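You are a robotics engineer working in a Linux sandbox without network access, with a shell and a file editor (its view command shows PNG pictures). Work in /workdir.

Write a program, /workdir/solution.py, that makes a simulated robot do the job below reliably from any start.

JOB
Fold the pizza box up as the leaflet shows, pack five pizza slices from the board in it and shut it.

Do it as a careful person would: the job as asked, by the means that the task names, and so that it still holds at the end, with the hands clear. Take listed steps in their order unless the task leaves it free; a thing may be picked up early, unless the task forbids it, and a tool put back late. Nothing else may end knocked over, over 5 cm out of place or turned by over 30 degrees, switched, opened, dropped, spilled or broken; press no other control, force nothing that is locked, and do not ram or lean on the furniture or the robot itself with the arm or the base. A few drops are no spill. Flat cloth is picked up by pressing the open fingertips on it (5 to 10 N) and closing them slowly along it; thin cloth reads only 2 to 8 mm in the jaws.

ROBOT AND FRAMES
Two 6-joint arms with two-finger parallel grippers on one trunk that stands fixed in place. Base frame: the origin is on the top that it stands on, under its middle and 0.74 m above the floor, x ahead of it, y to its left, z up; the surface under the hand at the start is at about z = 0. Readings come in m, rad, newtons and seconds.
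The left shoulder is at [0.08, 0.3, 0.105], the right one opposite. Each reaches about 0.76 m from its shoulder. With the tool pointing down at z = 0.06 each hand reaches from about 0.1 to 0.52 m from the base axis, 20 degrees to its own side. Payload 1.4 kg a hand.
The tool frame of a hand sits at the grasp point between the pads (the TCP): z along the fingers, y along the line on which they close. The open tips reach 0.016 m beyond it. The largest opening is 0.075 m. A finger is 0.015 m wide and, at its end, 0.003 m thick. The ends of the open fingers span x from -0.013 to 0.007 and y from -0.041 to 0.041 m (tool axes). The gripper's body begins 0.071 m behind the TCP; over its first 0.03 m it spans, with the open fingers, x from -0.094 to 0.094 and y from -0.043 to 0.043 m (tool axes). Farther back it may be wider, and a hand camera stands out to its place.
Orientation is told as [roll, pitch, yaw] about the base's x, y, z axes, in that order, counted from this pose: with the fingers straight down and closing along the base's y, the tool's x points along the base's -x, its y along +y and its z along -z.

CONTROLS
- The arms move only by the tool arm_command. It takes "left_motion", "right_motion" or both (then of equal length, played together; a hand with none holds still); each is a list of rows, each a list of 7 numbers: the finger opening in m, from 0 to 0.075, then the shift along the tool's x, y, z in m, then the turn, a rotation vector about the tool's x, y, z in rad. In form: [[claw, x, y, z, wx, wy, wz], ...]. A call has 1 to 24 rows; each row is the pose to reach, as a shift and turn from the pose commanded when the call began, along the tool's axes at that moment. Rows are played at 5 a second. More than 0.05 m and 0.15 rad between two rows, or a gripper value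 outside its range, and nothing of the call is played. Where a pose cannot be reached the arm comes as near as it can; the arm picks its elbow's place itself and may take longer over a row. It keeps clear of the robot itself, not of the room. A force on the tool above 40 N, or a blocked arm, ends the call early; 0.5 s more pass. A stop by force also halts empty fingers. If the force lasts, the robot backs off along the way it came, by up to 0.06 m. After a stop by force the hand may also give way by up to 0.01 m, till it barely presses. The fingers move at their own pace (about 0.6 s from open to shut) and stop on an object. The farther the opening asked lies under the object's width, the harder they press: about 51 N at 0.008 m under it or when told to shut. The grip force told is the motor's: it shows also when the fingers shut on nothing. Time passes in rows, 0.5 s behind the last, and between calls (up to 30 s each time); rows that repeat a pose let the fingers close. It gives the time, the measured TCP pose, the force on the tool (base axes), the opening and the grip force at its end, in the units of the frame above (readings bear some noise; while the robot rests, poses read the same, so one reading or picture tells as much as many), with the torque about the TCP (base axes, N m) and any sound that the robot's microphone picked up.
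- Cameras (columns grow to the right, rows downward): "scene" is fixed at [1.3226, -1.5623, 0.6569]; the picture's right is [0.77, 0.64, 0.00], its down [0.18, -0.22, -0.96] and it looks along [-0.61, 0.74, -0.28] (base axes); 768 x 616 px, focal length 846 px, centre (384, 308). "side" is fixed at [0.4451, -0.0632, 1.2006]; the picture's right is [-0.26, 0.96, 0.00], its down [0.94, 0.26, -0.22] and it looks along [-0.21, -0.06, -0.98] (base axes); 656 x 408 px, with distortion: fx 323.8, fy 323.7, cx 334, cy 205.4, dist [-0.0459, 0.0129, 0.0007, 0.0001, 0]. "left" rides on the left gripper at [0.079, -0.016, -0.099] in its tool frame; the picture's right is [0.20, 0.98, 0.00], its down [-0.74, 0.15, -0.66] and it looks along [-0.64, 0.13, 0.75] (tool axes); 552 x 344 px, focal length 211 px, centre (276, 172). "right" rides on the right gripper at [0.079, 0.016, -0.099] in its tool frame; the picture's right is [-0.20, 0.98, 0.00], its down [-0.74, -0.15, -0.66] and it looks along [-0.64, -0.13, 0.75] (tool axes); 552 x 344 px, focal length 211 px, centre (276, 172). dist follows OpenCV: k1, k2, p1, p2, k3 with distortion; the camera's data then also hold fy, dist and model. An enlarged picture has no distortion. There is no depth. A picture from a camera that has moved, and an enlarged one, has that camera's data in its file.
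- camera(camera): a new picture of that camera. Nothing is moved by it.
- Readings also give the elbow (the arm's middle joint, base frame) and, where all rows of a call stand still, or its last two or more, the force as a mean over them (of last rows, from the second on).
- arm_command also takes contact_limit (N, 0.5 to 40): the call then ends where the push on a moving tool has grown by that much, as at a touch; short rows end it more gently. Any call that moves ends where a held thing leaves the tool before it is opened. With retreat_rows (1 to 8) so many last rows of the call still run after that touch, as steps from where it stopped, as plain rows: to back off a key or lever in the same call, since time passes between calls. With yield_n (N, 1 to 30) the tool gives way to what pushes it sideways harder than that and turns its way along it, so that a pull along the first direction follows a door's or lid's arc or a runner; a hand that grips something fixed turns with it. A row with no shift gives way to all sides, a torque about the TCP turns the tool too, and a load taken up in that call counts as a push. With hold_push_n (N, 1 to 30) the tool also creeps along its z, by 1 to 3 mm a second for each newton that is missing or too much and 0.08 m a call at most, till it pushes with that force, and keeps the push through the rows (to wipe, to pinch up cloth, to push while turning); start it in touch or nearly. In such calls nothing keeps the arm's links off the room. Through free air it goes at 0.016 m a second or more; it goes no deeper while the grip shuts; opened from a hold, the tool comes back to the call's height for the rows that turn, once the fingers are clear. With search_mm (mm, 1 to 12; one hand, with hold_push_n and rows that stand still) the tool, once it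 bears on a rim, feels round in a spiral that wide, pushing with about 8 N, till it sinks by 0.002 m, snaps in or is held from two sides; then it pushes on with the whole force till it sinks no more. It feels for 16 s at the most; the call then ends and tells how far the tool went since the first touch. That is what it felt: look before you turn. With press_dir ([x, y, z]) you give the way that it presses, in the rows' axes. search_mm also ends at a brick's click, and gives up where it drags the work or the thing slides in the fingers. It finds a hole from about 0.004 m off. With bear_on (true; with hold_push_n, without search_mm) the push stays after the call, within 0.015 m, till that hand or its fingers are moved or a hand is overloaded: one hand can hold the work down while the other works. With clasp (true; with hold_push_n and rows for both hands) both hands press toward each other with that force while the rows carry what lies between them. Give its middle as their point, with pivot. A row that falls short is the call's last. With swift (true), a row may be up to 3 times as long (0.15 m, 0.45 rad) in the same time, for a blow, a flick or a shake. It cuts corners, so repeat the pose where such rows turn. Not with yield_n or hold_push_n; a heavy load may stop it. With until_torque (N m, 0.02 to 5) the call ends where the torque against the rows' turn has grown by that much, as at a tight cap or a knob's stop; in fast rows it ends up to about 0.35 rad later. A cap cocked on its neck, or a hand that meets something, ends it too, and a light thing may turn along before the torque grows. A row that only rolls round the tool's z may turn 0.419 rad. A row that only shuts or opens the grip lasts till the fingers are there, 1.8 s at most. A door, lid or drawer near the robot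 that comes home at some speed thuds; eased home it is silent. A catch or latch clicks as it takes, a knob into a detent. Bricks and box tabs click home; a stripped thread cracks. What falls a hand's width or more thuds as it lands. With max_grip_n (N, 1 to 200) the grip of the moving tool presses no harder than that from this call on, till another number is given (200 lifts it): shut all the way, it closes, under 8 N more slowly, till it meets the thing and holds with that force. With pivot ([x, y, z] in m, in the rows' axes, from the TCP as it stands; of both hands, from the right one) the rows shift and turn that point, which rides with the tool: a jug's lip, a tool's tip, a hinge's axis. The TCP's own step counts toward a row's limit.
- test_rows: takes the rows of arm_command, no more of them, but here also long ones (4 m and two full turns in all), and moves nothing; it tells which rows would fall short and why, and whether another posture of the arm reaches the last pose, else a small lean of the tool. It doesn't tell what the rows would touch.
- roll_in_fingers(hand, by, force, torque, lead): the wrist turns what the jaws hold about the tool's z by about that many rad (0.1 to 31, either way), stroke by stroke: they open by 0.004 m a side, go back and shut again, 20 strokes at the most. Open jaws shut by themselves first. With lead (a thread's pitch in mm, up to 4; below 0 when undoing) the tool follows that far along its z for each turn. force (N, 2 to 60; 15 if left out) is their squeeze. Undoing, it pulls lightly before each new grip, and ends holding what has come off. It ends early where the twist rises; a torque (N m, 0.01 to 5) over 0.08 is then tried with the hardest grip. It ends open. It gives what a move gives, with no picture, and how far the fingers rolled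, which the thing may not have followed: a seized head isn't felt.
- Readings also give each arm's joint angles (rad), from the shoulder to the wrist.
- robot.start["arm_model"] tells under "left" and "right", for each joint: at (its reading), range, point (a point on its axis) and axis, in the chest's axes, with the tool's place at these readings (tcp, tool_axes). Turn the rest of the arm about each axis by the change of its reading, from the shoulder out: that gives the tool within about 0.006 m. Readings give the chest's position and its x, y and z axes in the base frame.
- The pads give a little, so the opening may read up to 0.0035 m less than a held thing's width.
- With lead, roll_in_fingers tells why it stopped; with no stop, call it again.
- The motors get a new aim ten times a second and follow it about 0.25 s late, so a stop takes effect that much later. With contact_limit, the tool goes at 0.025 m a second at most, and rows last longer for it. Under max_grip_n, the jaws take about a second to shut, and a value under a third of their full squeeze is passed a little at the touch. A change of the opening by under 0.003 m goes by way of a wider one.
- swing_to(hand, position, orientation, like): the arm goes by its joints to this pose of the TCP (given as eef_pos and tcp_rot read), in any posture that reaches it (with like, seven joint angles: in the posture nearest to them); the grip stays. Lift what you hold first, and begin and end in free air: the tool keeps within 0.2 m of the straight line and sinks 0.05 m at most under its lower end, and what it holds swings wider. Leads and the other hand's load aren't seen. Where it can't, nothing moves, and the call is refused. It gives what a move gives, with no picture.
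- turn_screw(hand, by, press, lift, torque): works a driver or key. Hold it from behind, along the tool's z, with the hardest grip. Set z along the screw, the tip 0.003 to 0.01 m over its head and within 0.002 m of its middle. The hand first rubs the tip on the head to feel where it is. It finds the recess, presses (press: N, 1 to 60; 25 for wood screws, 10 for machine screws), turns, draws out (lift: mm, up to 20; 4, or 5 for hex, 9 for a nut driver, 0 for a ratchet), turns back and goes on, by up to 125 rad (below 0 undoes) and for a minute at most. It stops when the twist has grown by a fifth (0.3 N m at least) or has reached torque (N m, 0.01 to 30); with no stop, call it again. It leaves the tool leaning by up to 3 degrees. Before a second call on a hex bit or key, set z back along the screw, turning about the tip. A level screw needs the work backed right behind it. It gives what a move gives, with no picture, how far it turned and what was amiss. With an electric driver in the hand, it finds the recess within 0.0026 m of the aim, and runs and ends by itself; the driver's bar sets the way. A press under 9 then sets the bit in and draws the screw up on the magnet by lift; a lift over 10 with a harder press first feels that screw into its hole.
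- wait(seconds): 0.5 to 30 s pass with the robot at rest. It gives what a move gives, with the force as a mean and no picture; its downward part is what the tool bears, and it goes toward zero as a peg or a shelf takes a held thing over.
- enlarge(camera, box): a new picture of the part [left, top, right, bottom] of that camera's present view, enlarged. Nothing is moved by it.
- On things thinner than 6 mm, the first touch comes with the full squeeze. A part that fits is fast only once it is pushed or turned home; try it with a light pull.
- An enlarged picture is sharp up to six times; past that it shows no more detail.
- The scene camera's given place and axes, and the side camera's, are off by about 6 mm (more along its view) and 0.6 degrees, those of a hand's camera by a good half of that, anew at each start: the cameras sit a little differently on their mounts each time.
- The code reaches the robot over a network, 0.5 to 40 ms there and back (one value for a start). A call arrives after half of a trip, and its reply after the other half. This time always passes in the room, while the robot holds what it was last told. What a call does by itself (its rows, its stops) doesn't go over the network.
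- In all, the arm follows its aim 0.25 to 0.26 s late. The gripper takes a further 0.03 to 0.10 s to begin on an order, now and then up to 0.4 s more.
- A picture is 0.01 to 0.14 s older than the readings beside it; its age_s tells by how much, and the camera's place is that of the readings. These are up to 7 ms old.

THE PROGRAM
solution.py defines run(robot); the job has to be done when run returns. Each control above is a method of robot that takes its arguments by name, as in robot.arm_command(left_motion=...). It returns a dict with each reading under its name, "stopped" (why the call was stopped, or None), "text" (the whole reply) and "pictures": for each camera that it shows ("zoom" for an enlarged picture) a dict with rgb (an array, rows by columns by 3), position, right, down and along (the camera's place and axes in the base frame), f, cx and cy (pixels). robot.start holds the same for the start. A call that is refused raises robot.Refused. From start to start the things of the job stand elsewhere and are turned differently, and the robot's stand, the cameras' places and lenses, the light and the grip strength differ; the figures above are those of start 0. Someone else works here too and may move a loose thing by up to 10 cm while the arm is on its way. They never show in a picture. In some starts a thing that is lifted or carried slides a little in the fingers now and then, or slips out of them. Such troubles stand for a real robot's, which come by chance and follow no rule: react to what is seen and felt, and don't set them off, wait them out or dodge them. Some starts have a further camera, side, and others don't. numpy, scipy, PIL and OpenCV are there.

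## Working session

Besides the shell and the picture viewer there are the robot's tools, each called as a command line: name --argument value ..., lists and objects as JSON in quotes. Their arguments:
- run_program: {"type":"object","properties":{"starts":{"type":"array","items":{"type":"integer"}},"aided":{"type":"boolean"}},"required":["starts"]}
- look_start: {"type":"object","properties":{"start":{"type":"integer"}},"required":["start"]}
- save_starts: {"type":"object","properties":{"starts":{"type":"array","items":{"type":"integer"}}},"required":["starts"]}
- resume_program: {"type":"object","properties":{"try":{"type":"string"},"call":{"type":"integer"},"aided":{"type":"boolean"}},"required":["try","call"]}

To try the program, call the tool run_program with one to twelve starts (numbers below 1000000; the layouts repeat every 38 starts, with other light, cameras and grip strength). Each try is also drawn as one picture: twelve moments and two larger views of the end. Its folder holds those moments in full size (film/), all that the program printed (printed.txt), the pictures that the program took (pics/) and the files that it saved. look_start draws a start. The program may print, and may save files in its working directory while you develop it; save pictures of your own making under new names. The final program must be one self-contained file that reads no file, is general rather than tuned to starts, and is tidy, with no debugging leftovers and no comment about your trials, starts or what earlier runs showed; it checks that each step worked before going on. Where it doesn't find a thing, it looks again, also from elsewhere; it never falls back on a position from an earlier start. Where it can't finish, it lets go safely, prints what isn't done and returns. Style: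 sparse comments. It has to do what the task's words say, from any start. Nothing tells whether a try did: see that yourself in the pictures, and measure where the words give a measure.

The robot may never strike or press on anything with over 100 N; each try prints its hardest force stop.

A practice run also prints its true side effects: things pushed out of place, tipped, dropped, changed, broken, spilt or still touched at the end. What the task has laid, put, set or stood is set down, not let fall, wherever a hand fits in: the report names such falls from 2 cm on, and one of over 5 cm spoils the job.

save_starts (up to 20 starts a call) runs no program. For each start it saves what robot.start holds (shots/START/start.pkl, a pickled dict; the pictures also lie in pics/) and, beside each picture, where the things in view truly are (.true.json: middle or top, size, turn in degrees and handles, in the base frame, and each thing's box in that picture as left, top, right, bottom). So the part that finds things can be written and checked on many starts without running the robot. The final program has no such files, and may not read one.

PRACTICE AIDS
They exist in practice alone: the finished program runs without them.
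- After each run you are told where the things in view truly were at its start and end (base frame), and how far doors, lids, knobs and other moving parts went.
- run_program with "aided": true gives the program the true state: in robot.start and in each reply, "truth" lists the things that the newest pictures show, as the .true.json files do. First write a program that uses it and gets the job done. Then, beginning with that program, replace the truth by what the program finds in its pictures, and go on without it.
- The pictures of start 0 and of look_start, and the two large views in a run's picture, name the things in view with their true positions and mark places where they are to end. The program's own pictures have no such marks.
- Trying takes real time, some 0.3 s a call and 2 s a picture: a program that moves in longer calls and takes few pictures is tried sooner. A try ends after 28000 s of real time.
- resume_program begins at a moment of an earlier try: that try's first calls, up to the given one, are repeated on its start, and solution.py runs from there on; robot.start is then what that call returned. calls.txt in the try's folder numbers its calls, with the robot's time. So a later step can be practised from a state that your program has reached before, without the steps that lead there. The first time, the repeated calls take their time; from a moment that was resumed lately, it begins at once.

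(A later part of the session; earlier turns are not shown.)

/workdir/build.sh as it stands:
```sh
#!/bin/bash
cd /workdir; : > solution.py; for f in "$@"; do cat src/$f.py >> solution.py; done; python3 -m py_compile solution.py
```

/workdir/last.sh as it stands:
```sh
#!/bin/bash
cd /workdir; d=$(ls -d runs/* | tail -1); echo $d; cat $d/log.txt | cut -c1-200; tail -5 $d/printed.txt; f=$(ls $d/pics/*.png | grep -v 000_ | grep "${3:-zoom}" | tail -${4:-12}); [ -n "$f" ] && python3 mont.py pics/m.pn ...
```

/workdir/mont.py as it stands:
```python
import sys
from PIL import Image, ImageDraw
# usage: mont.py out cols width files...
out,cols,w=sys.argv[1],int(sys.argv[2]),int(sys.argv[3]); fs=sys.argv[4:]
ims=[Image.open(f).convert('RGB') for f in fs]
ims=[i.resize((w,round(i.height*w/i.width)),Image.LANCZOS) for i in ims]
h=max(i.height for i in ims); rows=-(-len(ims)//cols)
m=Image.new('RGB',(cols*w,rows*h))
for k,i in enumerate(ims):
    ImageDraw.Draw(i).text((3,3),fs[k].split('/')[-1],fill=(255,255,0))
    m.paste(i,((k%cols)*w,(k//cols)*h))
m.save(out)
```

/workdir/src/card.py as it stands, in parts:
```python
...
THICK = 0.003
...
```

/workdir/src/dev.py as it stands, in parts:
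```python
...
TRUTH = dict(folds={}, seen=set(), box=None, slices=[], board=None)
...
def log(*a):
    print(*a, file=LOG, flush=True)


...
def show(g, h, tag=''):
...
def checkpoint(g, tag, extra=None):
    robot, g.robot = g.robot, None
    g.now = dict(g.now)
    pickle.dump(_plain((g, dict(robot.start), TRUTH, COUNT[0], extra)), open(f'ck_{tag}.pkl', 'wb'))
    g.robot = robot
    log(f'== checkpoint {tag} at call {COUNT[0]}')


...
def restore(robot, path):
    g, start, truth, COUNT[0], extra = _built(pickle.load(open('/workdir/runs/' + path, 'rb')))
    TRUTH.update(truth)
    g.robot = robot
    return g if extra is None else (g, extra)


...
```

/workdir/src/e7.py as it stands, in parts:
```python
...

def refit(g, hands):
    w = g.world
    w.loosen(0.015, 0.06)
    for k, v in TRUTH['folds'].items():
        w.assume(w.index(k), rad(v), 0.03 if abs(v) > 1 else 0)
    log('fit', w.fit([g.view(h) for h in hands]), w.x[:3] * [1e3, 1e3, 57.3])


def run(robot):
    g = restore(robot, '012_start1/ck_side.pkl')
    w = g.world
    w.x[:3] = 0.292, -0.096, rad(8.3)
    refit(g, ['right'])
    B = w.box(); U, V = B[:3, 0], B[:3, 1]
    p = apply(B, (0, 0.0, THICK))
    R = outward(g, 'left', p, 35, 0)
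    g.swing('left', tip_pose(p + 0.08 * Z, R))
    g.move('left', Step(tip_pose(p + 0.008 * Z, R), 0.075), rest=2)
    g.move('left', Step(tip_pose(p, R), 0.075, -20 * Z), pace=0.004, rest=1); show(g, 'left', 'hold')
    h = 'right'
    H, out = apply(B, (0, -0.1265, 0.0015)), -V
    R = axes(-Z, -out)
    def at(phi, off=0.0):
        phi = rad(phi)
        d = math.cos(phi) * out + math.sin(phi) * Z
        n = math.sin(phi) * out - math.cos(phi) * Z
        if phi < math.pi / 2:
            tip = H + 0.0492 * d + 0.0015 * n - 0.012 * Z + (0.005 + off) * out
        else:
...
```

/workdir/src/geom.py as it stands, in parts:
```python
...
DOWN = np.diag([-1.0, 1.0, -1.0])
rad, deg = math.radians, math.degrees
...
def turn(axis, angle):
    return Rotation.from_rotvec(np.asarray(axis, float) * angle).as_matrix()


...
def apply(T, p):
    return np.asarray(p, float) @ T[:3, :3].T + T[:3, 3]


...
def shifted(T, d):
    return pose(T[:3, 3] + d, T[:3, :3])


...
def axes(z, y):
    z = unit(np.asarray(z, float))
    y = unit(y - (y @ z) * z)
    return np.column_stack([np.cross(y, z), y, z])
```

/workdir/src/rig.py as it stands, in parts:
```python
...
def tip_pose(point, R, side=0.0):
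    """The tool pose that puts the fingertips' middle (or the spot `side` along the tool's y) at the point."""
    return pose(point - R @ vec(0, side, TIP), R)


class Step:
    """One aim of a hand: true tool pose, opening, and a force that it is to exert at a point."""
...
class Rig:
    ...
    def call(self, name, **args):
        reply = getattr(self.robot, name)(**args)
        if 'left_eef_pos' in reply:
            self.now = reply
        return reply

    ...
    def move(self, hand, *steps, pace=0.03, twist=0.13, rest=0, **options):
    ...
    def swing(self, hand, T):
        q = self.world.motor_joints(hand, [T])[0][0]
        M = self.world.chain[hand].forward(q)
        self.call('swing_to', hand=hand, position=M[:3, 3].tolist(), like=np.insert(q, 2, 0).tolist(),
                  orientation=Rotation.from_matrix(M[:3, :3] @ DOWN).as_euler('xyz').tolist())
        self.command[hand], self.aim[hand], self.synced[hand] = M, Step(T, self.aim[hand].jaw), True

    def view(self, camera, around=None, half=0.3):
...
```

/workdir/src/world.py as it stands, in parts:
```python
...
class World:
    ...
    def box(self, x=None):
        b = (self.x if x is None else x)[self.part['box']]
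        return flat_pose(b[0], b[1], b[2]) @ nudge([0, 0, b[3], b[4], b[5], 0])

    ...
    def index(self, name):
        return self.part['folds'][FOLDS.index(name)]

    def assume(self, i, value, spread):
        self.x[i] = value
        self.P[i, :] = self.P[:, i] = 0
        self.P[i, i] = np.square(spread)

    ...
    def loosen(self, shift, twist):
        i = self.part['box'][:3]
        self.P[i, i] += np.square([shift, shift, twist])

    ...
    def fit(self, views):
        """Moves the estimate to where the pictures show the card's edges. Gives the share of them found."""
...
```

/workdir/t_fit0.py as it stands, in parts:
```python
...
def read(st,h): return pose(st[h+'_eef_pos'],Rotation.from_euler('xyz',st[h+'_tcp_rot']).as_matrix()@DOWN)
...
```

```bash
cd /workdir; ./last.sh 3 450
```

```text
runs/014_start1
hold l tips=[25.  80.  -1.4][-38.9  41.1  -1.3] rerr=[2.6 1.7 0.3] F=[-1.6, -1.2, 26.3] g=0 box=[0.298, -0.133, 0.002] 91 t0 
touch r tips=[   4.5 -188.1   -0.4] rerr=[-0.7 -0.9 -0.1] F=[0.3, 0.0, 0.9] g=40 box=[0.298, -0.133, 0.002] 91 t0 
touch r tips=[   4.2 -187.7   -1.3] rerr=[-0.7 -1.   0. ] F=[0.4, -0.9, 1.2] g=40 box=[0.298, -0.133, 0.002] 91 t0 
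touch r tips=[   4.2 -187.5   -1.6] rerr=[-0.7 -1.   0. ] F=[1.0, -0.6, 7.1] g=40 box=[0.298, -0.133, 0.002] 91 t0 
touch r tips=[   4.2 -187.5   -1.5] rerr=[-0.7 -1.   0. ] F=[1.1, -2.3, 7.1] g=40 box=[0.298, -0.133, 0.002] 91 t0 
touch r tips=[   4.1 -187.8   -1.4] rerr=[-0.7 -1.   0. ] F=[1.9, -0.4, 5.2] g=40 box=[0.298, -0.133, 0.002] 91 t0 
preload r tips=[   1.6 -174.6    0.7] rerr=[ 1.  -0.3  0.2] F=[-1.8, -8.8, -0.3] g=39 box=[0.298, -0.133, 0.002] 91 t0 
lift r tips=[   2.8 -148.2   26.9] rerr=[ 7.1  0.1 -1.1] F=[1.3, -0.8, -2.4] g=40 box=[0.298, -0.133, 0.002] 91 t0 
lift r tips=[   2.  -132.6   42.5] rerr=[ 3.6 -0.4  0. ] F=[2.7, -0.1, 0.9] g=40 box=[0.298, -0.133, 0.002] 91 t0 
at90 r tips=[  -1.9 -129.8   39.9] rerr=[0.7 0.3 0.3] F=[2.0, -0.2, -0.1] g=40 box=[0.298, -0.133, 0.002] 91 t0 
at90 r tips=[  -1.  -125.4   39.1] rerr=[0.5 0.1 0.4] F=[2.2, -0.2, 0.1] g=40 box=[0.298, -0.133, 0.002] 91 t0 
back r tips=[   0.3 -183.6   11.1] rerr=[ 0.3  0.2 -0.4] F=[-2.3, 0.4, -0.6] g=40 box=[0.298, -0.133, 0.002] 91 t0 
at120 r tips=[  -0.5 -112.5   35.5] rerr=[ 0.1 -0.   0.3] F=[1.3, -0.2, 0.7] g=40 box=[0.298, -0.133, 0.002] 91 t0 
at120 r tips=[  -0.2 -108.5   33.8] rerr=[ 0.1 -0.1  0.4] F=[0.4, -0.7, 0.6] g=40 box=[0.298, -0.133, 0.002] 91 t0 
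back r tips=[  -0.3 -177.9   23.1] rerr=[ 0.1 -0.1 -0.4] F=[-1.2, -0.7, 0.4] g=40 box=[0.298, -0.133, 0.002] 91 t0 
at150 r tips=[ -0.9 -98.9  23.4] rerr=[0.1 0.  0.3] F=[0.3, -0.7, 1.3] g=40 box=[0.298, -0.133, 0.002] 91 t0 
at150 r tips=[ -0.9 -97.3  18.5] rerr=[0.1 0.1 0.3] F=[-0.1, 0.1, 0.9] g=40 box=[0.298, -0.133, 0.002] 91 t0 
back r tips=[   2.6 -168.8   31.6] rerr=[-0.  -0.6 -0.5] F=[-0.5, 0.5, -0.1] g=40 box=[0.298, -0.133, 0.002] 91 t0 
at180 r tips=[ -0.8 -93.4   4.5] rerr=[ 0.2 -0.1  0.6] F=[0.8, 0.2, 2.3] g=40 box=[0.298, -0.133, 0.002] 91 t0 
at180 r tips=[ -1.9 -93.4   1.2] rerr=[0.1 0.2 0.6] F=[0.6, -1.0, 6.8] g=40 box=[0.298, -0.133, 0.002] 91 t0 
back r tips=[   1.4 -157.5   36.2] rerr=[ 0.1 -0.6 -0.4] F=[-1.7, 0.9, -1.6] g=40 box=[0.298, -0.133, 0.002] 91 t0 
off r tips=[   6.4 -177.    84.7] rerr=[-0.  -1.2 -0.5] F=[0.3, -0.3, -0.8] g=40 box=[0.298, -0.133, 0.002] 91 t0 
== checkpoint side at call 65
```

View /workdir/pics/m.png

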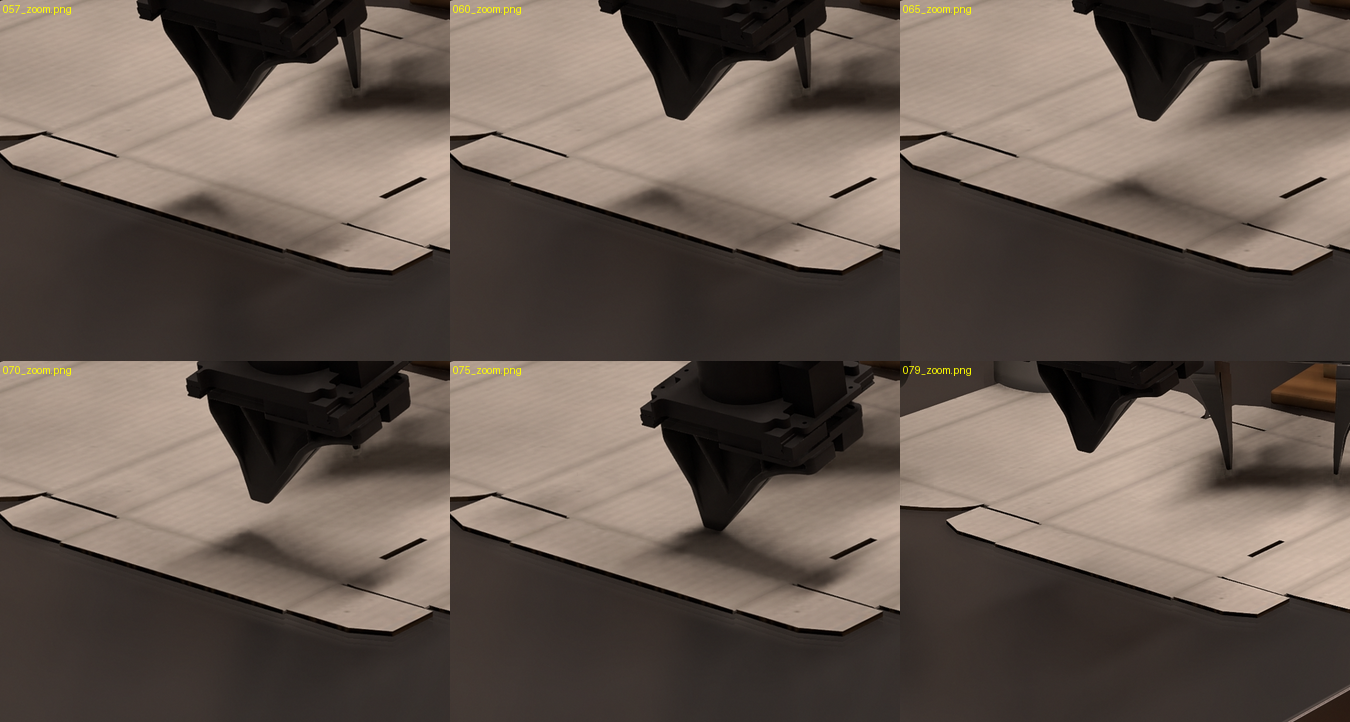

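```bash
cd /workdir; cat > src/e9.py <<'E'


def outward(g, h, p, lean=0, roll=0, side=0):
    d = p[:2] - g.world.chain[h].base
    return turn(Z, math.atan2(d[1], d[0])) @ turn(Y, -rad(lean)) @ turn(X, rad(side)) @ turn(Z, rad(roll)) @ DOWN


def touch(g, h, T, jaw, want=5):
    dz = 0.0
    g.move(h, Step(shifted(T, 0.008 * Z), jaw), rest=1)
    for k in range(5):
        g.move(h, Step(shifted(T, dz * Z), jaw, -want * Z), pace=0.004, rest=1)
        f = g.now[h + '_force'][2]
        if abs(f - want) < 2:
            break
        dz += np.clip((f - want) / 3000, -0.002, 0.003)
    show(g, h, 'touch')
    return dz


def run(robot):
    g = restore(robot, '011_start1/ck_cal.pkl')
    w = g.world
    B = w.box(); U, V = B[:3, 0], B[:3, 1]
    p = apply(B, (0, 0.05, THICK + 0.002))
    R = outward(g, 'left', p, 20, 0)
    g.swing('left', tip_pose(p + 0.08 * Z, R))
    g.move('left', Step(tip_pose(p + 0.008 * Z, R), 0.075), rest=2)
    g.move('left', Step(tip_pose(p, R), 0.075, -18 * Z), pace=0.004, rest=1); show(g, 'left', 'hold')
    h = 'right'
    H, out = apply(B, (0, -0.1265, 0.0015)), -V
    E = apply(B, (0, -0.1757, 0))
    g.swing(h, tip_pose(E + 0.06 * Z, axes(-Z, -out)))
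    jaw = 0.04
    def geo(phi):
        phi = rad(phi)
        return math.cos(phi) * out + math.sin(phi) * Z, math.sin(phi) * out - math.cos(phi) * Z
    for lean, pre, last in ((12, 5, 12), (25, 5, 12), (7, 9, 12), (25, 9, 12), (15, 10, 60), (15, 12, 60), (20, 12, 60)):
        R = turn(np.cross(Z, out), rad(lean)) @ axes(-Z, -out)
        low = 0.003 * math.sin(rad(lean))
        log('lean', lean, 'pre', pre)
        g.move(h, Step(tip_pose(E + 0.012 * out + 0.03 * Z, R, -jaw / 2), jaw))
        dz = touch(g, h, tip_pose(E + 0.006 * out + low * Z, R, -jaw / 2), jaw)
        def at(phi, pre, down=0.0):
            d, n = geo(phi)
            tip = H + 0.0492 * d + 0.0015 * n + (dz + low) * Z
            return Step(tip_pose(tip, R, -jaw / 2), jaw, -pre * d - min(phi / 60, 1) * 3 * n - down * Z, tip)
        g.move(h, at(0, 0, 3), at(0, pre + 3, 4), pace=0.003, rest=1); show(g, h, 'preload')
        g.move(h, at(0, pre, 0), *[at(p, pre) for p in (4, 12)]); show(g, h, 'lift')
        if last > 12 and TRUTH['folds']['side-'] > 8:
            g.move(h, *[at(p, pre) for p in (22, 35)], at(48, 7), at(60, 4)); show(g, h, 'lift')
            if TRUTH['folds']['side-'] > 40:
                break
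        elif TRUTH['folds']['side-'] > 8:
            g.call('wait', seconds=2); show(g, h, 'wait')
    g.view('scene', H, 0.12)
    g.move(h, Step(shifted(at(60, 0).T, 0.02 * out), jaw)); g.move(h, shifted(g.aim[h].T, 0.04 * Z)); show(g, h, 'off')
    if TRUTH['folds']['side-'] < 10:
        return
    R = axes(-Z, -out)
    def at(phi, off=0.0, deep=0.012):
        d, n = geo(phi)
        if phi < 90:
            tip = H + 0.0492 * d + 0.0015 * n - deep * Z + (0.005 + off) * out
        else:
            tip = H + 0.037 * d + (0.0015 + off) * n + 0.003 * out
        return Step(tip_pose(tip + dz * Z, R), 0, -3 * n * (off == 0))
    now = 25
    g.move(h, Step(shifted(at(now, 0.012).T, 0.05 * Z), 0), at(now, 0.012))
    for top in (90, 120, 150, 170, 180):
        g.move(h, *[at(p) for p in range(now, top, 10)], at(top), rest=2); show(g, h, f'at{top}')
        g.view('scene', H, 0.12)
        now = int(0.5 * (top - 15)) - 10
        g.move(h, *[at(p) for p in range(top, now, -10)], at(now, 0.012), rest=1); show(g, h, f'back')
    g.move(h, shifted(g.aim[h].T, 0.05 * Z + 0.02 * out)); show(g, h, 'off')
    g.view('scene', H, 0.15)
    checkpoint(g, 'side')
E
./build.sh geom kin card body world rig dbg dev e9
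```

```text
(no output)
```

resume_program --try "011_start1" --call 33 --aided true

```text
start 1: the program ran to its end; ended at 89 s after 46 calls; force stops 0; side effects: pizza box is still touched; picture: runs/015_start1/film.png
truly, at the start (base frame, m): pizza box middle [0.298, -0.133, 0.002], turned 91.0 degrees; pizza slice middle [0.358, 0.288, 0.022], turned 102.0 degrees; pizza box inside top [0.297, -0.133, 0.003], turned 91.0 degrees; pizza slice middle [0.39, 0.138, 0.022], turned 103.0 degrees; pizza slice middle [0.227, 0.217, 0.022], turned 104.0 degrees; pizza slice middle [0.241, 0.136, 0.022], turned 97.0 degrees; pizza slice middle [0.377, 0.214, 0.022], turned 99.0 degrees; pizza box left front ear middle [0.405, -0.283, 0.002], turned to -0.0 degrees (shut 90.0, open 0.0); pizza box left side middle [0.3, -0.284, 0.002], turned to 0.0 degrees (shut 90.0, open 0.0); board middle [0.303, 0.199, 0.006], turned 101.0 degrees; pizza box front wall middle [0.402, -0.132, 0.002], turned to -0.0 degrees (shut 90.0, open 0.0); pizza box wall top middle [0.43, -0.132, 0.002], turned to -0.0 degrees (shut 90.0, open 0.0); pizza box inner wall middle [0.457, -0.132, 0.002], turned to -0.0 degrees (shut 90.0, open 0.0); pizza box left back ear middle [0.197, -0.285, 0.002], turned to 0.0 degrees (shut 90.0, open 0.0); pizza box back wall middle [0.195, -0.134, 0.002], turned to -0.0 degrees (shut 90.0, open 0.0); pizza box right front ear middle [0.402, 0.019, 0.002], turned to -0.0 degrees (shut 90.0, open 0.0)
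truly, at the end (base frame, m): pizza box middle [0.299, -0.129, 0.002], turned 91.0 degrees; pizza slice middle [0.358, 0.288, 0.022], turned 102.0 degrees; pizza box inside top [0.297, -0.129, 0.003], turned 91.0 degrees; pizza slice middle [0.39, 0.138, 0.022], turned 103.0 degrees; pizza slice middle [0.227, 0.217, 0.022], turned 104.0 degrees; pizza slice middle [0.241, 0.136, 0.022], turned 97.0 degrees; pizza slice middle [0.377, 0.214, 0.022], turned 99.0 degrees; pizza box right side middle [0.296, 0.022, 0.002], turned to 0.1 degrees (shut 90.0, open 0.0); pizza box left side middle [0.301, -0.28, 0.002], turned to 0.1 degrees (shut 90.0, open 0.0); pizza box back wall middle [0.195, -0.131, 0.002], turned to 0.1 degrees (shut 90.0, open 0.0); pizza box front wall middle [0.403, -0.128, 0.002], turned to 0.0 degrees (shut 90.0, open 0.0); pizza box right back ear middle [0.193, 0.02, 0.002], turned to 0.1 degrees (shut 90.0, open 0.0); pizza box left front ear middle [0.406, -0.279, 0.002], turned to 0.0 degrees (shut 90.0, open 0.0); pizza box right front ear middle [0.401, 0.023, 0.002], turned to 0.0 degrees (shut 90.0, open 0.0); pizza box left back ear middle [0.198, -0.282, 0.002], turned to 0.1 degrees (shut 90.0, open 0.0); pizza box wall top middle [0.43, -0.127, 0.002], turned to -0.0 degrees (shut 90.0, open 0.0)
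truly, parts that move: pizza box left front ear turns from 90 (shut) to 0 (open) degrees: -0 at the start, -0 to -0 on the way, 0 at the end; pizza box left side turns from 90 (shut) to 0 (open) degrees: 0 at the start, 0 to 9.3 on the way, 0.1 at the end; pizza box front wall turns from 90 (shut) to 0 (open) degrees: -0 at the start, -0 to -0 on the way, 0 at the end; pizza box wall top turns from 90 (shut) to 0 (open) degrees: -0 at the start, -0 to -0 on the way, -0 at the end; pizza box inner wall turns from 90 (shut) to 0 (open) degrees: -0 at the start, -0 to -0 on the way, -0 at the end; pizza box left back ear turns from 90 (shut) to 0 (open) degrees: 0 at the start, 0 to 0.1 on the way, 0.1 at the end; pizza box back wall turns from 90 (shut) to 0 (open) degrees: -0 at the start, -0 to 0.1 on the way, 0.1 at the end; pizza box right front ear turns from 90 (shut) to 0 (open) degrees: -0 at the start, -0 to -0 on the way, 0 at the end
```

```bash
cd /workdir; ./last.sh 4 350 | sed 's/box=.* t0//'
```

```text
runs/015_start1
hold l tips=[25.2 80.  -1.5][-38.8  41.2  -1.5] rerr=[2.6 1.7 0.2] F=[-1.2, -1.1, 26.5] g=0  
lean 12 pre 5
touch r tips=[   3.3 -144.4    6.6][   3.9 -183.5   -1.3] rerr=[-0.7 -0.6  0.7] F=[0.7, 0.2, 4.7] g=0  
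preload r tips=[   2.8 -133.6    8.3][   3.4 -173.1   -0.5] rerr=[ 0.6 -0.8  0.6] F=[2.7, -7.2, 3.7] g=4  
lift r tips=[   1.7 -124.1   20.9][   1.4 -162.9   10.2] rerr=[ 3.5 -0.1 -0.5] F=[-0.4, -0.1, -1.2] g=0  side-=1
lean 25 pre 5
touch r tips=[   3.9 -150.3   15.5][   4.5 -186.9   -0.6] rerr=[-1.2 -1.1  0.4] F=[0.8, -2.1, 3.9] g=0  side-=1
preload r tips=[   2.1 -146.2   15.5][   3.2 -183.4   -0.3] rerr=[-1.9 -1.1  1.2] F=[3.8, -13.5, 13.4] g=4  side-=1
lift r tips=[  -1.3 -126.5   33.1][  -1.9 -161.5   14. ] rerr=[ 3.7  0.6 -0.8] F=[0.6, -0.1, -1.8] g=0  
lean 7 pre 9
touch r tips=[   3.2 -143.1    3.9][   3.5 -182.6   -1.1] rerr=[ 0.2 -0.9  0.4] F=[1.1, -1.0, 4.6] g=0  
preload r tips=[   2.8 -131.4    4.6][   3.3 -171.9   -1.2] rerr=[ 1.2 -0.7  0.6] F=[2.6, -11.9, 4.2] g=6  
lift r tips=[   2.2 -131.3   13.1][   2.8 -171.8    7.4] rerr=[ 1.  -0.4  0.8] F=[-0.3, -11.2, -2.0] g=5  side-=9
wait r tips=[   2.1 -131.3   13.4][   2.7 -171.9    7.7] rerr=[ 1.  -0.4  0.8] F=[-0.1, -8.9, -3.3] g=4  side-=9
lean 25 pre 9
touch r tips=[   2.7 -150.    15.5][   3.3 -186.4   -0.7] rerr=[-0.9 -0.9  0.5] F=[-1.7, -0.7, 5.8] g=0  
preload r tips=[   1.1 -134.7   18.5][   1.7 -171.2    0.6] rerr=[ 1.1 -0.7  0.6] F=[0.4, -11.6, 1.3] g=5  
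lift r tips=[  -0.8 -116.1   40.2][  -2.  -149.8   19.1] rerr=[ 7.   1.  -1.5] F=[0.1, -0.8, -1.7] g=0  
lean 15 pre 10
touch r tips=[   4.8 -146.4    9.1][   5.2 -184.9   -0.9] rerr=[-0.4 -0.9  0.3] F=[1.5, -0.7, 6.6] g=0  
preload r tips=[   3.7 -131.4   11.7][   4.3 -170.8    0.1] rerr=[ 1.5 -0.9  0.6] F=[2.8, -12.2, 0.3] g=5  
lift r tips=[   1.2 -111.    30.3][   0.5 -148.1   15. ] rerr=[ 7.4  0.2 -1. ] F=[-0.2, -0.2, -1.5] g=0  side-=1
lean 15 pre 12
touch r tips=[   3.5 -144.8    9.2][   4.  -183.3   -0.8] rerr=[-0.4 -0.8  0.5] F=[0.6, -0.4, 4.5] g=0  side-=1
preload r tips=[   3.3 -129.3   11.7][   3.8 -168.6   -0. ] rerr=[ 1.6 -0.6  0.5] F=[1.6, -13.7, 0.3] g=6  
lift r tips=[   3.7 -129.5   19.5][   4.1 -168.8    7.7] rerr=[ 1.8 -0.9  0.4] F=[0.4, -10.0, -2.8] g=5  side-=9
lift r tips=[  4.3 -98.5  56.9][   4.2 -136.    43.3] rerr=[ 5.1 -0.5 -0.2] F=[-0.2, 0.3, -1.8] g=0  
lean 20 pre 12
touch r tips=[   3.6 -147.8   12.2][   4.  -185.3   -1.1] rerr=[-0.5 -0.9  0.3] F=[-1.9, -0.3, 5.5] g=0  
preload r tips=[   2.3 -129.    17.6][   2.8 -167.     2.1] rerr=[ 2.3 -0.5  0.5] F=[-1.6, -11.7, 1.9] g=5  
lift r tips=[   1.3 -115.8   31.8][   0.8 -151.8   14.1] rerr=[ 6.1  0.3 -0.7] F=[-0.9, 0.5, -1.6] g=0  
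off r tips=[   5.5 -134.4   97.1][   5.5 -172.    83.2] rerr=[ 0.2 -1.  -0.4] F=[-0.4, 1.2, -1.6] g=0  
```

View /workdir/pics/m.png

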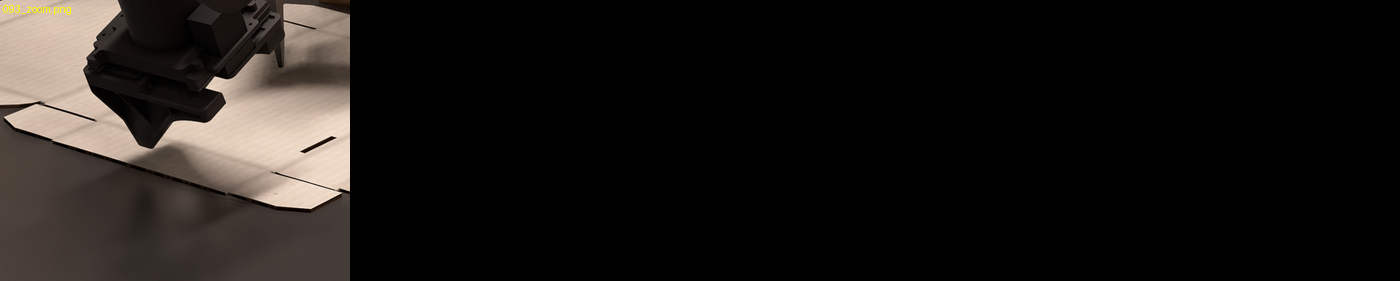

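```bash
cd /workdir; python3 - <<'E'
s=open('src/e9.py').read()
a=s.index("    for lean, pre, last in"); b=s.index("    g.view('scene', H, 0.12)\n    g.move(h, Step(shifted(at(60")
s=s[:a]+'''    for lean, pre, follow in ((3, 10, 0), (3, 10, 0.5), (2, 10, 0.8), (0, 12, 0.8)):
        Rf = lambda phi: turn(np.cross(Z, out), rad(lean - follow * min(phi, 35))) @ axes(-Z, -out)
        log('lean', lean, 'pre', pre, 'follow', follow)
        g.move(h, Step(tip_pose(E + 0.012 * out + 0.03 * Z, Rf(0), -0.035), 0.07))
        jaw = 0.07
        tilt = 0.045 * 0
        dz = touch(g, h, tip_pose(E + 0.006 * out, Rf(-0), -jaw / 2), jaw) if lean > 2.5 else dz
        def at(phi, pre, down=0.0):
            d, n = geo(phi)
            tip = H + 0.0492 * d + 0.0015 * n + dz * Z
            return Step(tip_pose(tip, Rf(phi), -jaw / 2), jaw, -pre * d - min(phi / 60, 1) * 3 * n - down * Z, tip)
        g.move(h, at(0, 0, 3), at(0, pre + 2, 4), pace=0.003, rest=1); show(g, h, 'preload')
        g.move(h, at(0, pre, 0), *[at(p, pre) for p in (4, 12, 22)]); show(g, h, 'lift')
        if TRUTH['folds']['side-'] > 8:
            g.move(h, *[at(p, pre) for p in (35,)], at(48, 7), at(60, 4)); show(g, h, 'lift')
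            break
'''+s[b:]
s=s.replace("g.move(h, Step(shifted(at(60, 0).T, 0.02 * out), jaw)); g.move(h, shifted(g.aim[h].T, 0.04 * Z))","g.move(h, Step(shifted(at(60, 0).T, 0.02 * out + 0.02 * Z), jaw)); g.move(h, shifted(g.aim[h].T, 0.04 * Z))")
s=s.replace("    if TRUTH['folds']['side-'] < 10:\n        return\n","    if TRUTH['folds']['side-'] < 15:\n        return\n")
s=s.replace("((3, 10, 0), (3, 10, 0.5), (2, 10, 0.8), (0, 12, 0.8))","((4, 10, 0), (4, 10, 0.4), (4, 12, 0.6), (3, 12, 0.6))")
open('src/e9.py','w').write(s)
E
./build.sh geom kin card body world rig dbg dev e9
```

```text
(no output)
```

resume_program --try "011_start1" --call 33 --aided true

```text
start 1: the program ran to its end; ended at 51 s after 16 calls; force stops 0; side effects: pizza box is still touched; picture: runs/016_start1/film.png
truly, at the start (base frame, m): pizza box middle [0.298, -0.133, 0.002], turned 91.0 degrees; pizza slice middle [0.358, 0.288, 0.022], turned 102.0 degrees; pizza box inside top [0.297, -0.133, 0.003], turned 91.0 degrees; pizza slice middle [0.39, 0.138, 0.022], turned 103.0 degrees; pizza slice middle [0.227, 0.217, 0.022], turned 104.0 degrees; pizza slice middle [0.241, 0.136, 0.022], turned 97.0 degrees; pizza slice middle [0.377, 0.214, 0.022], turned 99.0 degrees; pizza box left front ear middle [0.405, -0.283, 0.002], turned to -0.0 degrees (shut 90.0, open 0.0); pizza box left side middle [0.3, -0.284, 0.002], turned to 0.0 degrees (shut 90.0, open 0.0); board middle [0.303, 0.199, 0.006], turned 101.0 degrees; pizza box front wall middle [0.402, -0.132, 0.002], turned to -0.0 degrees (shut 90.0, open 0.0); pizza box wall top middle [0.43, -0.132, 0.002], turned to -0.0 degrees (shut 90.0, open 0.0); pizza box inner wall middle [0.457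, -0.132, 0.002], turned to -0.0 degrees (shut 90.0, open 0.0); pizza box left back ear middle [0.197, -0.285, 0.002], turned to 0.0 degrees (shut 90.0, open 0.0); pizza box back wall middle [0.195, -0.134, 0.002], turned to -0.0 degrees (shut 90.0, open 0.0); pizza box right front ear middle [0.402, 0.019, 0.002], turned to -0.0 degrees (shut 90.0, open 0.0)
truly, at the end (base frame, m): pizza box middle [0.298, -0.133, 0.002], turned 91.0 degrees; pizza slice middle [0.358, 0.288, 0.022], turned 102.0 degrees; pizza box inside top [0.297, -0.133, 0.003], turned 91.0 degrees; pizza slice middle [0.39, 0.138, 0.022], turned 103.0 degrees; pizza slice middle [0.227, 0.217, 0.022], turned 104.0 degrees; pizza slice middle [0.241, 0.136, 0.022], turned 97.0 degrees; pizza slice middle [0.377, 0.214, 0.022], turned 99.0 degrees; pizza box right side middle [0.297, 0.018, 0.002], turned to 0.1 degrees (shut 90.0, open 0.0); pizza box back wall middle [0.195, -0.134, 0.002], turned to 0.1 degrees (shut 90.0, open 0.0); pizza box left side middle [0.3, -0.284, 0.003], turned to 3.7 degrees (shut 90.0, open 0.0); pizza box front wall middle [0.402, -0.132, 0.002], turned to 0.0 degrees (shut 90.0, open 0.0); pizza box right back ear middle [0.193, 0.017, 0.002], turned to 0.1 degrees (shut 90.0, open 0.0); pizza box right front ear middle [0.402, 0.019, 0.002], turned to 0.0 degrees (shut 90.0, open 0.0); pizza box wall top middle [0.43, -0.132, 0.002], turned to -0.0 degrees (shut 90.0, open 0.0); pizza box left front ear middle [0.405, -0.283, 0.003], turned to -0.0 degrees (shut 90.0, open 0.0); pizza box left back ear middle [0.197, -0.285, 0.003], turned to 0.0 degrees (shut 90.0, open 0.0)
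truly, parts that move: pizza box left front ear turns from 90 (shut) to 0 (open) degrees: -0 at the start, -0 to -0 on the way, -0 at the end; pizza box left side turns from 90 (shut) to 0 (open) degrees: 0 at the start, 0 to 18 on the way, 3.7 at the end; pizza box front wall turns from 90 (shut) to 0 (open) degrees: -0 at the start, -0 to -0 on the way, 0 at the end; pizza box wall top turns from 90 (shut) to 0 (open) degrees: -0 at the start, -0 to -0 on the way, -0 at the end; pizza box inner wall turns from 90 (shut) to 0 (open) degrees: -0 at the start, -0 to -0 on the way, -0 at the end; pizza box left back ear turns from 90 (shut) to 0 (open) degrees: 0 at the start, 0 to 0 on the way, 0 at the end; pizza box back wall turns from 90 (shut) to 0 (open) degrees: -0 at the start, -0 to 0.1 on the way, 0.1 at the end; pizza box right front ear turns from 90 (shut) to 0 (open) degrees: -0 at the start, -0 to -0 on the way, 0 at the end
```

```bash
cd /workdir; ./last.sh 4 350 | sed 's/box=.* t0//'
```

```text
runs/016_start1
hold l tips=[24.5 80.8 -2.3][-39.7  42.1  -2.3] rerr=[2.8 1.8 0.1] F=[-1.2, 0.7, 26.0] g=0  
lean 4 pre 10 follow 0
touch r tips=[   3.3 -113.3    3.2][   3.6 -183.2   -1.3] rerr=[-0.3 -0.5  0.2] F=[-0.5, 0.5, 4.8] g=0  
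preload r tips=[   2.5 -100.9    4.8][   3.3 -171.4   -1.4] rerr=[ 1.  -0.6  0.6] F=[-2.9, -13.3, 1.3] g=6  
lift r tips=[  2.4 -99.1  20.4][   3.6 -169.5   14.3] rerr=[ 0.9 -0.2  0.9] F=[-0.6, -11.9, -3.5] g=5  side-=18
lift r tips=[  5.2 -64.   50.6][   5.1 -133.2   39.1] rerr=[ 5.4 -0.6 -0.1] F=[0.5, 0.5, -2.1] g=0  side-=4
off r tips=[   4.1 -101.4  107.5][   3.8 -171.3  101.9] rerr=[ 0.5 -0.8 -0.3] F=[0.1, -0.1, -1.3] g=0  side-=4
```

```bash
cd /workdir; python3 - <<'E'
s=open('src/e9.py').read()
s=s.replace("((4, 10, 0), (4, 10, 0.4), (4, 12, 0.6), (3, 12, 0.6))","((5, 10, 0.8), (5, 12, 0.8))")
s=s.replace("-0.035), 0.07))\n        jaw = 0.07","-0.026), 0.052))\n        jaw = 0.052")
s=s.replace("min(phi, 35)","min(phi, 40)")
s=s.replace("g.move(h, *[at(p, pre) for p in (35,)], at(48, 7), at(60, 4)); show(g, h, 'lift')","g.move(h, at(35, pre)); show(g, h, 'lift')\n            g.move(h, at(48, pre)); show(g, h, 'lift')\n            g.move(h, at(60, 8)); show(g, h, 'lift')")
s=s.replace("< 15:","< 11:").replace("now = 25","now = int(TRUTH['folds']['side-'])").replace("n - deep * Z +","n - min(deep, 0.0492 * d[2] - 0.002) * Z +")
open('src/e9.py','w').write(s)
E
./build.sh geom kin card body world rig dbg dev e9
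```

```text
(no output)
```

resume_program --try "011_start1" --call 33 --aided true

```text
start 1: the program ran to its end; ended at 60 s after 24 calls; force stops 0; side effects: pizza box is still touched; picture: runs/017_start1/film.png
truly, at the start (base frame, m): pizza box middle [0.298, -0.133, 0.002], turned 91.0 degrees; pizza slice middle [0.358, 0.288, 0.022], turned 102.0 degrees; pizza box inside top [0.297, -0.133, 0.003], turned 91.0 degrees; pizza slice middle [0.39, 0.138, 0.022], turned 103.0 degrees; pizza slice middle [0.227, 0.217, 0.022], turned 104.0 degrees; pizza slice middle [0.241, 0.136, 0.022], turned 97.0 degrees; pizza slice middle [0.377, 0.214, 0.022], turned 99.0 degrees; pizza box left front ear middle [0.405, -0.283, 0.002], turned to -0.0 degrees (shut 90.0, open 0.0); pizza box left side middle [0.3, -0.284, 0.002], turned to 0.0 degrees (shut 90.0, open 0.0); board middle [0.303, 0.199, 0.006], turned 101.0 degrees; pizza box front wall middle [0.402, -0.132, 0.002], turned to -0.0 degrees (shut 90.0, open 0.0); pizza box wall top middle [0.43, -0.132, 0.002], turned to -0.0 degrees (shut 90.0, open 0.0); pizza box inner wall middle [0.457, -0.132, 0.002], turned to -0.0 degrees (shut 90.0, open 0.0); pizza box left back ear middle [0.197, -0.285, 0.002], turned to 0.0 degrees (shut 90.0, open 0.0); pizza box back wall middle [0.195, -0.134, 0.002], turned to -0.0 degrees (shut 90.0, open 0.0); pizza box right front ear middle [0.402, 0.019, 0.002], turned to -0.0 degrees (shut 90.0, open 0.0)
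truly, at the end (base frame, m): pizza box middle [0.299, -0.123, 0.002], turned 92.0 degrees; pizza slice middle [0.358, 0.288, 0.022], turned 102.0 degrees; pizza box inside top [0.298, -0.123, 0.003], turned 92.0 degrees; pizza slice middle [0.39, 0.138, 0.022], turned 103.0 degrees; pizza slice middle [0.227, 0.217, 0.022], turned 104.0 degrees; pizza slice middle [0.241, 0.136, 0.022], turned 97.0 degrees; pizza slice middle [0.377, 0.214, 0.022], turned 99.0 degrees; pizza box right side middle [0.294, 0.028, 0.002], turned to 0.1 degrees (shut 90.0, open 0.0); pizza box left side middle [0.304, -0.274, 0.004], turned to 5.2 degrees (shut 90.0, open 0.0); pizza box back wall middle [0.196, -0.126, 0.002], turned to 0.1 degrees (shut 90.0, open 0.0); pizza box front wall middle [0.403, -0.119, 0.002], turned to 0.2 degrees (shut 90.0, open 0.0); pizza box right back ear middle [0.191, 0.025, 0.002], turned to 0.1 degrees (shut 90.0, open 0.0); pizza box left back ear middle [0.201, -0.277, 0.004], turned to 0.0 degrees (shut 90.0, open 0.0); pizza box left front ear middle [0.409, -0.27, 0.004], turned to -0.0 degrees (shut 90.0, open 0.0); pizza box right front ear middle [0.399, 0.032, 0.002], turned to 0.0 degrees (shut 90.0, open 0.0); pizza box wall top middle [0.431, -0.118, 0.002], turned to -0.0 degrees (shut 90.0, open 0.0)
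truly, parts that move: pizza box left front ear turns from 90 (shut) to 0 (open) degrees: -0 at the start, -0 to -0 on the way, -0 at the end; pizza box left side turns from 90 (shut) to 0 (open) degrees: 0 at the start, 0 to 14.5 on the way, 5.2 at the end; pizza box front wall turns from 90 (shut) to 0 (open) degrees: -0 at the start, -0 to 0.2 on the way, 0.2 at the end; pizza box wall top turns from 90 (shut) to 0 (open) degrees: -0 at the start, -0 to -0 on the way, -0 at the end; pizza box inner wall turns from 90 (shut) to 0 (open) degrees: -0 at the start, -0 to -0 on the way, -0 at the end; pizza box left back ear turns from 90 (shut) to 0 (open) degrees: 0 at the start, 0 to 0 on the way, 0 at the end; pizza box back wall turns from 90 (shut) to 0 (open) degrees: -0 at the start, -0 to 0.1 on the way, 0.1 at the end; pizza box right front ear turns from 90 (shut) to 0 (open) degrees: -0 at the start, -0 to -0 on the way, 0 at the end
```

```bash
cd /workdir; ./last.sh 4 350 | sed 's/box=.* t0//'
```

```text
runs/017_start1
hold l tips=[24.6 80.6 -2.3][-39.6  41.9  -2.3] rerr=[2.8 1.8 0.1] F=[-1.2, 0.7, 26.0] g=0  
lean 5 pre 10 follow 0.8
touch r tips=[   5.  -131.5    2.8][   5.3 -183.3   -1.2] rerr=[-0.5 -0.8  0.3] F=[1.5, 0.1, 5.2] g=0  
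preload r tips=[   3.9 -119.2    4.8][   4.7 -171.9   -1. ] rerr=[ 1.3 -1.   0.7] F=[0.9, -9.8, 0.6] g=5  
lift r tips=[  7.1 -91.8   6.1][   6.4 -143.7    9.8] rerr=[ 8.5 -1.  -0.5] F=[-1.8, -0.3, 0.2] g=0  
lean 5 pre 12 follow 0.8
touch r tips=[   4.  -132.7    2.5][   4.4 -184.6   -1.5] rerr=[-0.5 -0.7  0.4] F=[0.9, -0.1, 5.1] g=0  
preload r tips=[   3.2 -113.3    5.6][   3.8 -165.7   -1.4] rerr=[ 2.7 -0.4  0.6] F=[-1.9, -11.7, 6.6] g=5  
lift r tips=[   5.5 -106.9    3.3][   6.3 -159.2   10.7] rerr=[ 4.5 -0.8  1.1] F=[-2.6, -12.3, -2.3] g=5  side-=14
lift r tips=[   5.4 -102.5    2. ][   5.7 -151.9   17.7] rerr=[ 5.5 -0.8  0.7] F=[-2.9, -6.1, 3.8] g=0  side-=5
lift r tips=[  8.5 -79.3   2. ][   7.  -128.8   17.5] rerr=[ 9.7 -1.7 -1. ] F=[-2.5, -3.4, 3.7] g=0  side-=5
lift r tips=[ 14.9 -71.6   6.4][  12.2 -121.5   22.1] rerr=[ 9.6 -2.8 -2. ] F=[-2.0, -2.1, -0.2] g=0  side-=5
off r tips=[   3.1 -124.2   73.4][   2.3 -171.1   96.5] rerr=[ 0.8 -0.7 -0.6] F=[0.1, 0.0, -0.4] g=0  side-=5
```

```bash
cd /workdir; python3 - <<'E'
s=open('src/e9.py').read()
head=s[:s.index("def run(robot)")]
open('src/ex.py','w').write(head+'''
def refit(g, hands):
    w = g.world
    w.loosen(0.015, 0.06)
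    for k, v in TRUTH['folds'].items():
        w.assume(w.index(k), rad(v), 0.03 if abs(v) > 1 else 0)
    log('fit', round(w.fit([g.view(h) for h in hands]), 2), w.x[:3] * [1e3, 1e3, 57.3])


def pry(g, h, H, out, L, a, flip, top, N=20, grip=14):
    along = np.cross(Z, out)
    R0 = axes(-Z, flip * out)
    A = H - a * out + THICK * Z
    span = L + a
    dz = 0
    def at(phi, w, lift=0.0, force=0, jaw=None):
        R = turn(along, -phi) @ R0
        return Step(tip_pose(A + (lift + dz) * Z, R, -flip * w / 2), w if jaw is None else jaw, -force * Z, A)
    w0 = min(0.075, span + 0.006)
    phi0 = -math.asin(THICK / w0) - 0.01
    g.move(h, at(phi0, w0, 0.04))
    dz = touch(g, h, at(phi0, w0).T, w0, 7)
    g.move(h, at(phi0, span, 0, 14, 0), pace=0.003, rest=2, max_grip_n=7); show(g, h, 'shut')
    width = lambda phi: a * math.cos(phi) + math.sqrt(L * L - (a * math.sin(phi)) ** 2)
    g.move(h, at(phi0, span, 0, N, 0), *[at(rad(p), width(rad(p)), 0, N, 0) for p in np.arange(3, top + 1, 7)], max_grip_n=grip); show(g, h, 'roll')
    g.move(h, at(rad(top), width(rad(top)), 0, 3, 0.075), rest=1)
    g.move(h, at(rad(top), 0.075, 0.01), at(rad(10), 0.075, 0.07)); show(g, h, 'off')
''')
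open('src/e10.py','w').write('''

def run(robot):
    g = restore(robot, '011_start1/ck_cal.pkl')
    w = g.world
    h = 'right'
    B = w.box()
    g.swing(h, tip_pose(apply(B, (0, -0.15, 0.07)), axes(-Z, B[:3, 1])))
    for k in range(4):
        refit(g, [h])
        B = w.box(); U, V = B[:3, 0], B[:3, 1]
        pry(g, h, apply(B, (0, -0.1265, 0)), -V, 0.0492, 0.014, -1, 45)
        if TRUTH['folds']['side-'] > 12:
            break
    refit(g, [h])
    B = w.box(); U, V = B[:3, 0], B[:3, 1]
    p = apply(B, (0, 0.05, THICK + 0.002))
    R = outward(g, 'left', p, 20, 0)
    g.swing('left', tip_pose(p + 0.08 * Z, R))
    g.move('left', Step(tip_pose(p + 0.008 * Z, R), 0.075), rest=2)
    g.move('left', Step(tip_pose(p, R), 0.075, -22 * Z - 4 * V), pace=0.004, rest=1); show(g, 'left', 'hold')
    H, out = apply(B, (0, -0.1265, 0.0015)), -V
    def geo(phi):
        phi = rad(phi)
        return math.cos(phi) * out + math.sin(phi) * Z, math.sin(phi) * out - math.cos(phi) * Z
    def at(phi, off=0.0, deep=0.014):
        d, n = geo(phi)
        R = turn(np.cross(Z, out), rad(np.interp(phi, [40, 90], [35, 0]))) @ axes(-Z, -out)
        if phi < 90:
            tip = H + 0.0492 * d + 0.0015 * n + min(deep, (0.0492 * d[2] - 0.003) / 0.8) * R[:, 2] + (0.005 + off) * out
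        else:
            tip = H + 0.037 * d + (0.0015 + off) * n + 0.003 * out
        return Step(tip_pose(tip, R), 0, -(np.interp(phi, [now, now + 30], [0, 8]) * n + 3 * d * (phi < 60)) * (off == 0))
    now = int(TRUTH['folds']['side-'])
    g.move(h, Step(shifted(at(now, 0.012).T, 0.05 * Z), 0)); g.move(h, at(now, 0.012), rest=1, max_grip_n=200); show(g, h, 'ready')
    for top in (60, 90, 120, 150, 170, 180):
        g.move(h, *[at(p) for p in range(now, top, 10)], at(top), rest=2); show(g, h, f'at{top}')
        g.view('scene', H, 0.12)
        back = max(20, int(0.5 * (top - 15)) - 10)
        g.move(h, *[at(p) for p in range(top, back, -10)], at(back, 0.012), rest=1); show(g, h, f'back')
        now = back
    g.move(h, shifted(g.aim[h].T, 0.05 * Z + 0.02 * out)); show(g, h, 'off')
    g.view('scene', H, 0.15)
    checkpoint(g, 'side')
''')
E
./build.sh geom kin card body world rig dbg dev ex e10
```

```text
(no output)
```

resume_program --try "011_start1" --call 33 --aided true

```text
start 1: the program ran to its end; ended at 90 s after 35 calls; force stops 0; side effects: pizza box is still touched; picture: runs/018_start1/film.png
truly, at the start (base frame, m): pizza box middle [0.298, -0.133, 0.002], turned 91.0 degrees; pizza slice middle [0.358, 0.288, 0.022], turned 102.0 degrees; pizza box inside top [0.297, -0.133, 0.003], turned 91.0 degrees; pizza slice middle [0.39, 0.138, 0.022], turned 103.0 degrees; pizza slice middle [0.227, 0.217, 0.022], turned 104.0 degrees; pizza slice middle [0.241, 0.136, 0.022], turned 97.0 degrees; pizza slice middle [0.377, 0.214, 0.022], turned 99.0 degrees; pizza box left front ear middle [0.405, -0.283, 0.002], turned to -0.0 degrees (shut 90.0, open 0.0); pizza box left side middle [0.3, -0.284, 0.002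], turned to 0.0 degrees (shut 90.0, open 0.0); board middle [0.303, 0.199, 0.006], turned 101.0 degrees; pizza box front wall middle [0.402, -0.132, 0.002], turned to -0.0 degrees (shut 90.0, open 0.0); pizza box wall top middle [0.43, -0.132, 0.002], turned to -0.0 degrees (shut 90.0, open 0.0); pizza box inner wall middle [0.457, -0.132, 0.002], turned to -0.0 degrees (shut 90.0, open 0.0); pizza box left back ear middle [0.197, -0.285, 0.002], turned to 0.0 degrees (shut 90.0, open 0.0); pizza box back wall middle [0.195, -0.134, 0.002], turned to -0.0 degrees (shut 90.0, open 0.0); pizza box right front ear middle [0.402, 0.019, 0.002], turned to -0.0 degrees (shut 90.0, open 0.0)
truly, at the end (base frame, m): pizza box middle [0.298, -0.134, 0.002], turned 91.0 degrees; pizza slice middle [0.358, 0.288, 0.022], turned 102.0 degrees; pizza box inside top [0.297, -0.134, 0.003], turned 91.0 degrees; pizza slice middle [0.39, 0.138, 0.022], turned 103.0 degrees; pizza slice middle [0.227, 0.217, 0.022], turned 104.0 degrees; pizza slice middle [0.241, 0.136, 0.022], turned 97.0 degrees; pizza slice middle [0.377, 0.214, 0.022], turned 99.0 degrees; pizza box left side middle [0.3, -0.276, 0.021], turned to 51.3 degrees (shut 90.0, open 0.0); pizza box right side middle [0.297, 0.017, 0.002], turned to 0.1 degrees (shut 90.0, open 0.0); pizza box back wall middle [0.195, -0.135, 0.002], turned to 0.1 degrees (shut 90.0, open 0.0); pizza box front wall middle [0.402, -0.133, 0.002], turned to 0.0 degrees (shut 90.0, open 0.0); pizza box left front ear middle [0.405, -0.275, 0.021], turned to -0.5 degrees (shut 90.0, open 0.0); pizza box right back ear middle [0.194, 0.016, 0.002], turned to 0.1 degrees (shut 90.0, open 0.0); pizza box left back ear middle [0.197, -0.277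, 0.02], turned to -0.5 degrees (shut 90.0, open 0.0); pizza box right front ear middle [0.402, 0.018, 0.002], turned to 0.0 degrees (shut 90.0, open 0.0); pizza box wall top middle [0.43, -0.133, 0.002], turned to -0.0 degrees (shut 90.0, open 0.0)
truly, parts that move: pizza box left front ear turns from 90 (shut) to 0 (open) degrees: -0 at the start, -0.5 to -0 on the way, -0.5 at the end; pizza box left side turns from 90 (shut) to 0 (open) degrees: 0 at the start, 0 to 121.4 on the way, 51.3 at the end; pizza box front wall turns from 90 (shut) to 0 (open) degrees: -0 at the start, -0 to -0 on the way, 0 at the end; pizza box wall top turns from 90 (shut) to 0 (open) degrees: -0 at the start, -0 to -0 on the way, -0 at the end; pizza box inner wall turns from 90 (shut) to 0 (open) degrees: -0 at the start, -0 to -0 on the way, -0 at the end; pizza box left back ear turns from 90 (shut) to 0 (open) degrees: 0 at the start, -0.5 to 0 on the way, -0.5 at the end; pizza box back wall turns from 90 (shut) to 0 (open) degrees: -0 at the start, -0 to 0.1 on the way, 0.1 at the end; pizza box right front ear turns from 90 (shut) to 0 (open) degrees: -0 at the start, -0 to -0 on the way, 0 at the end
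```

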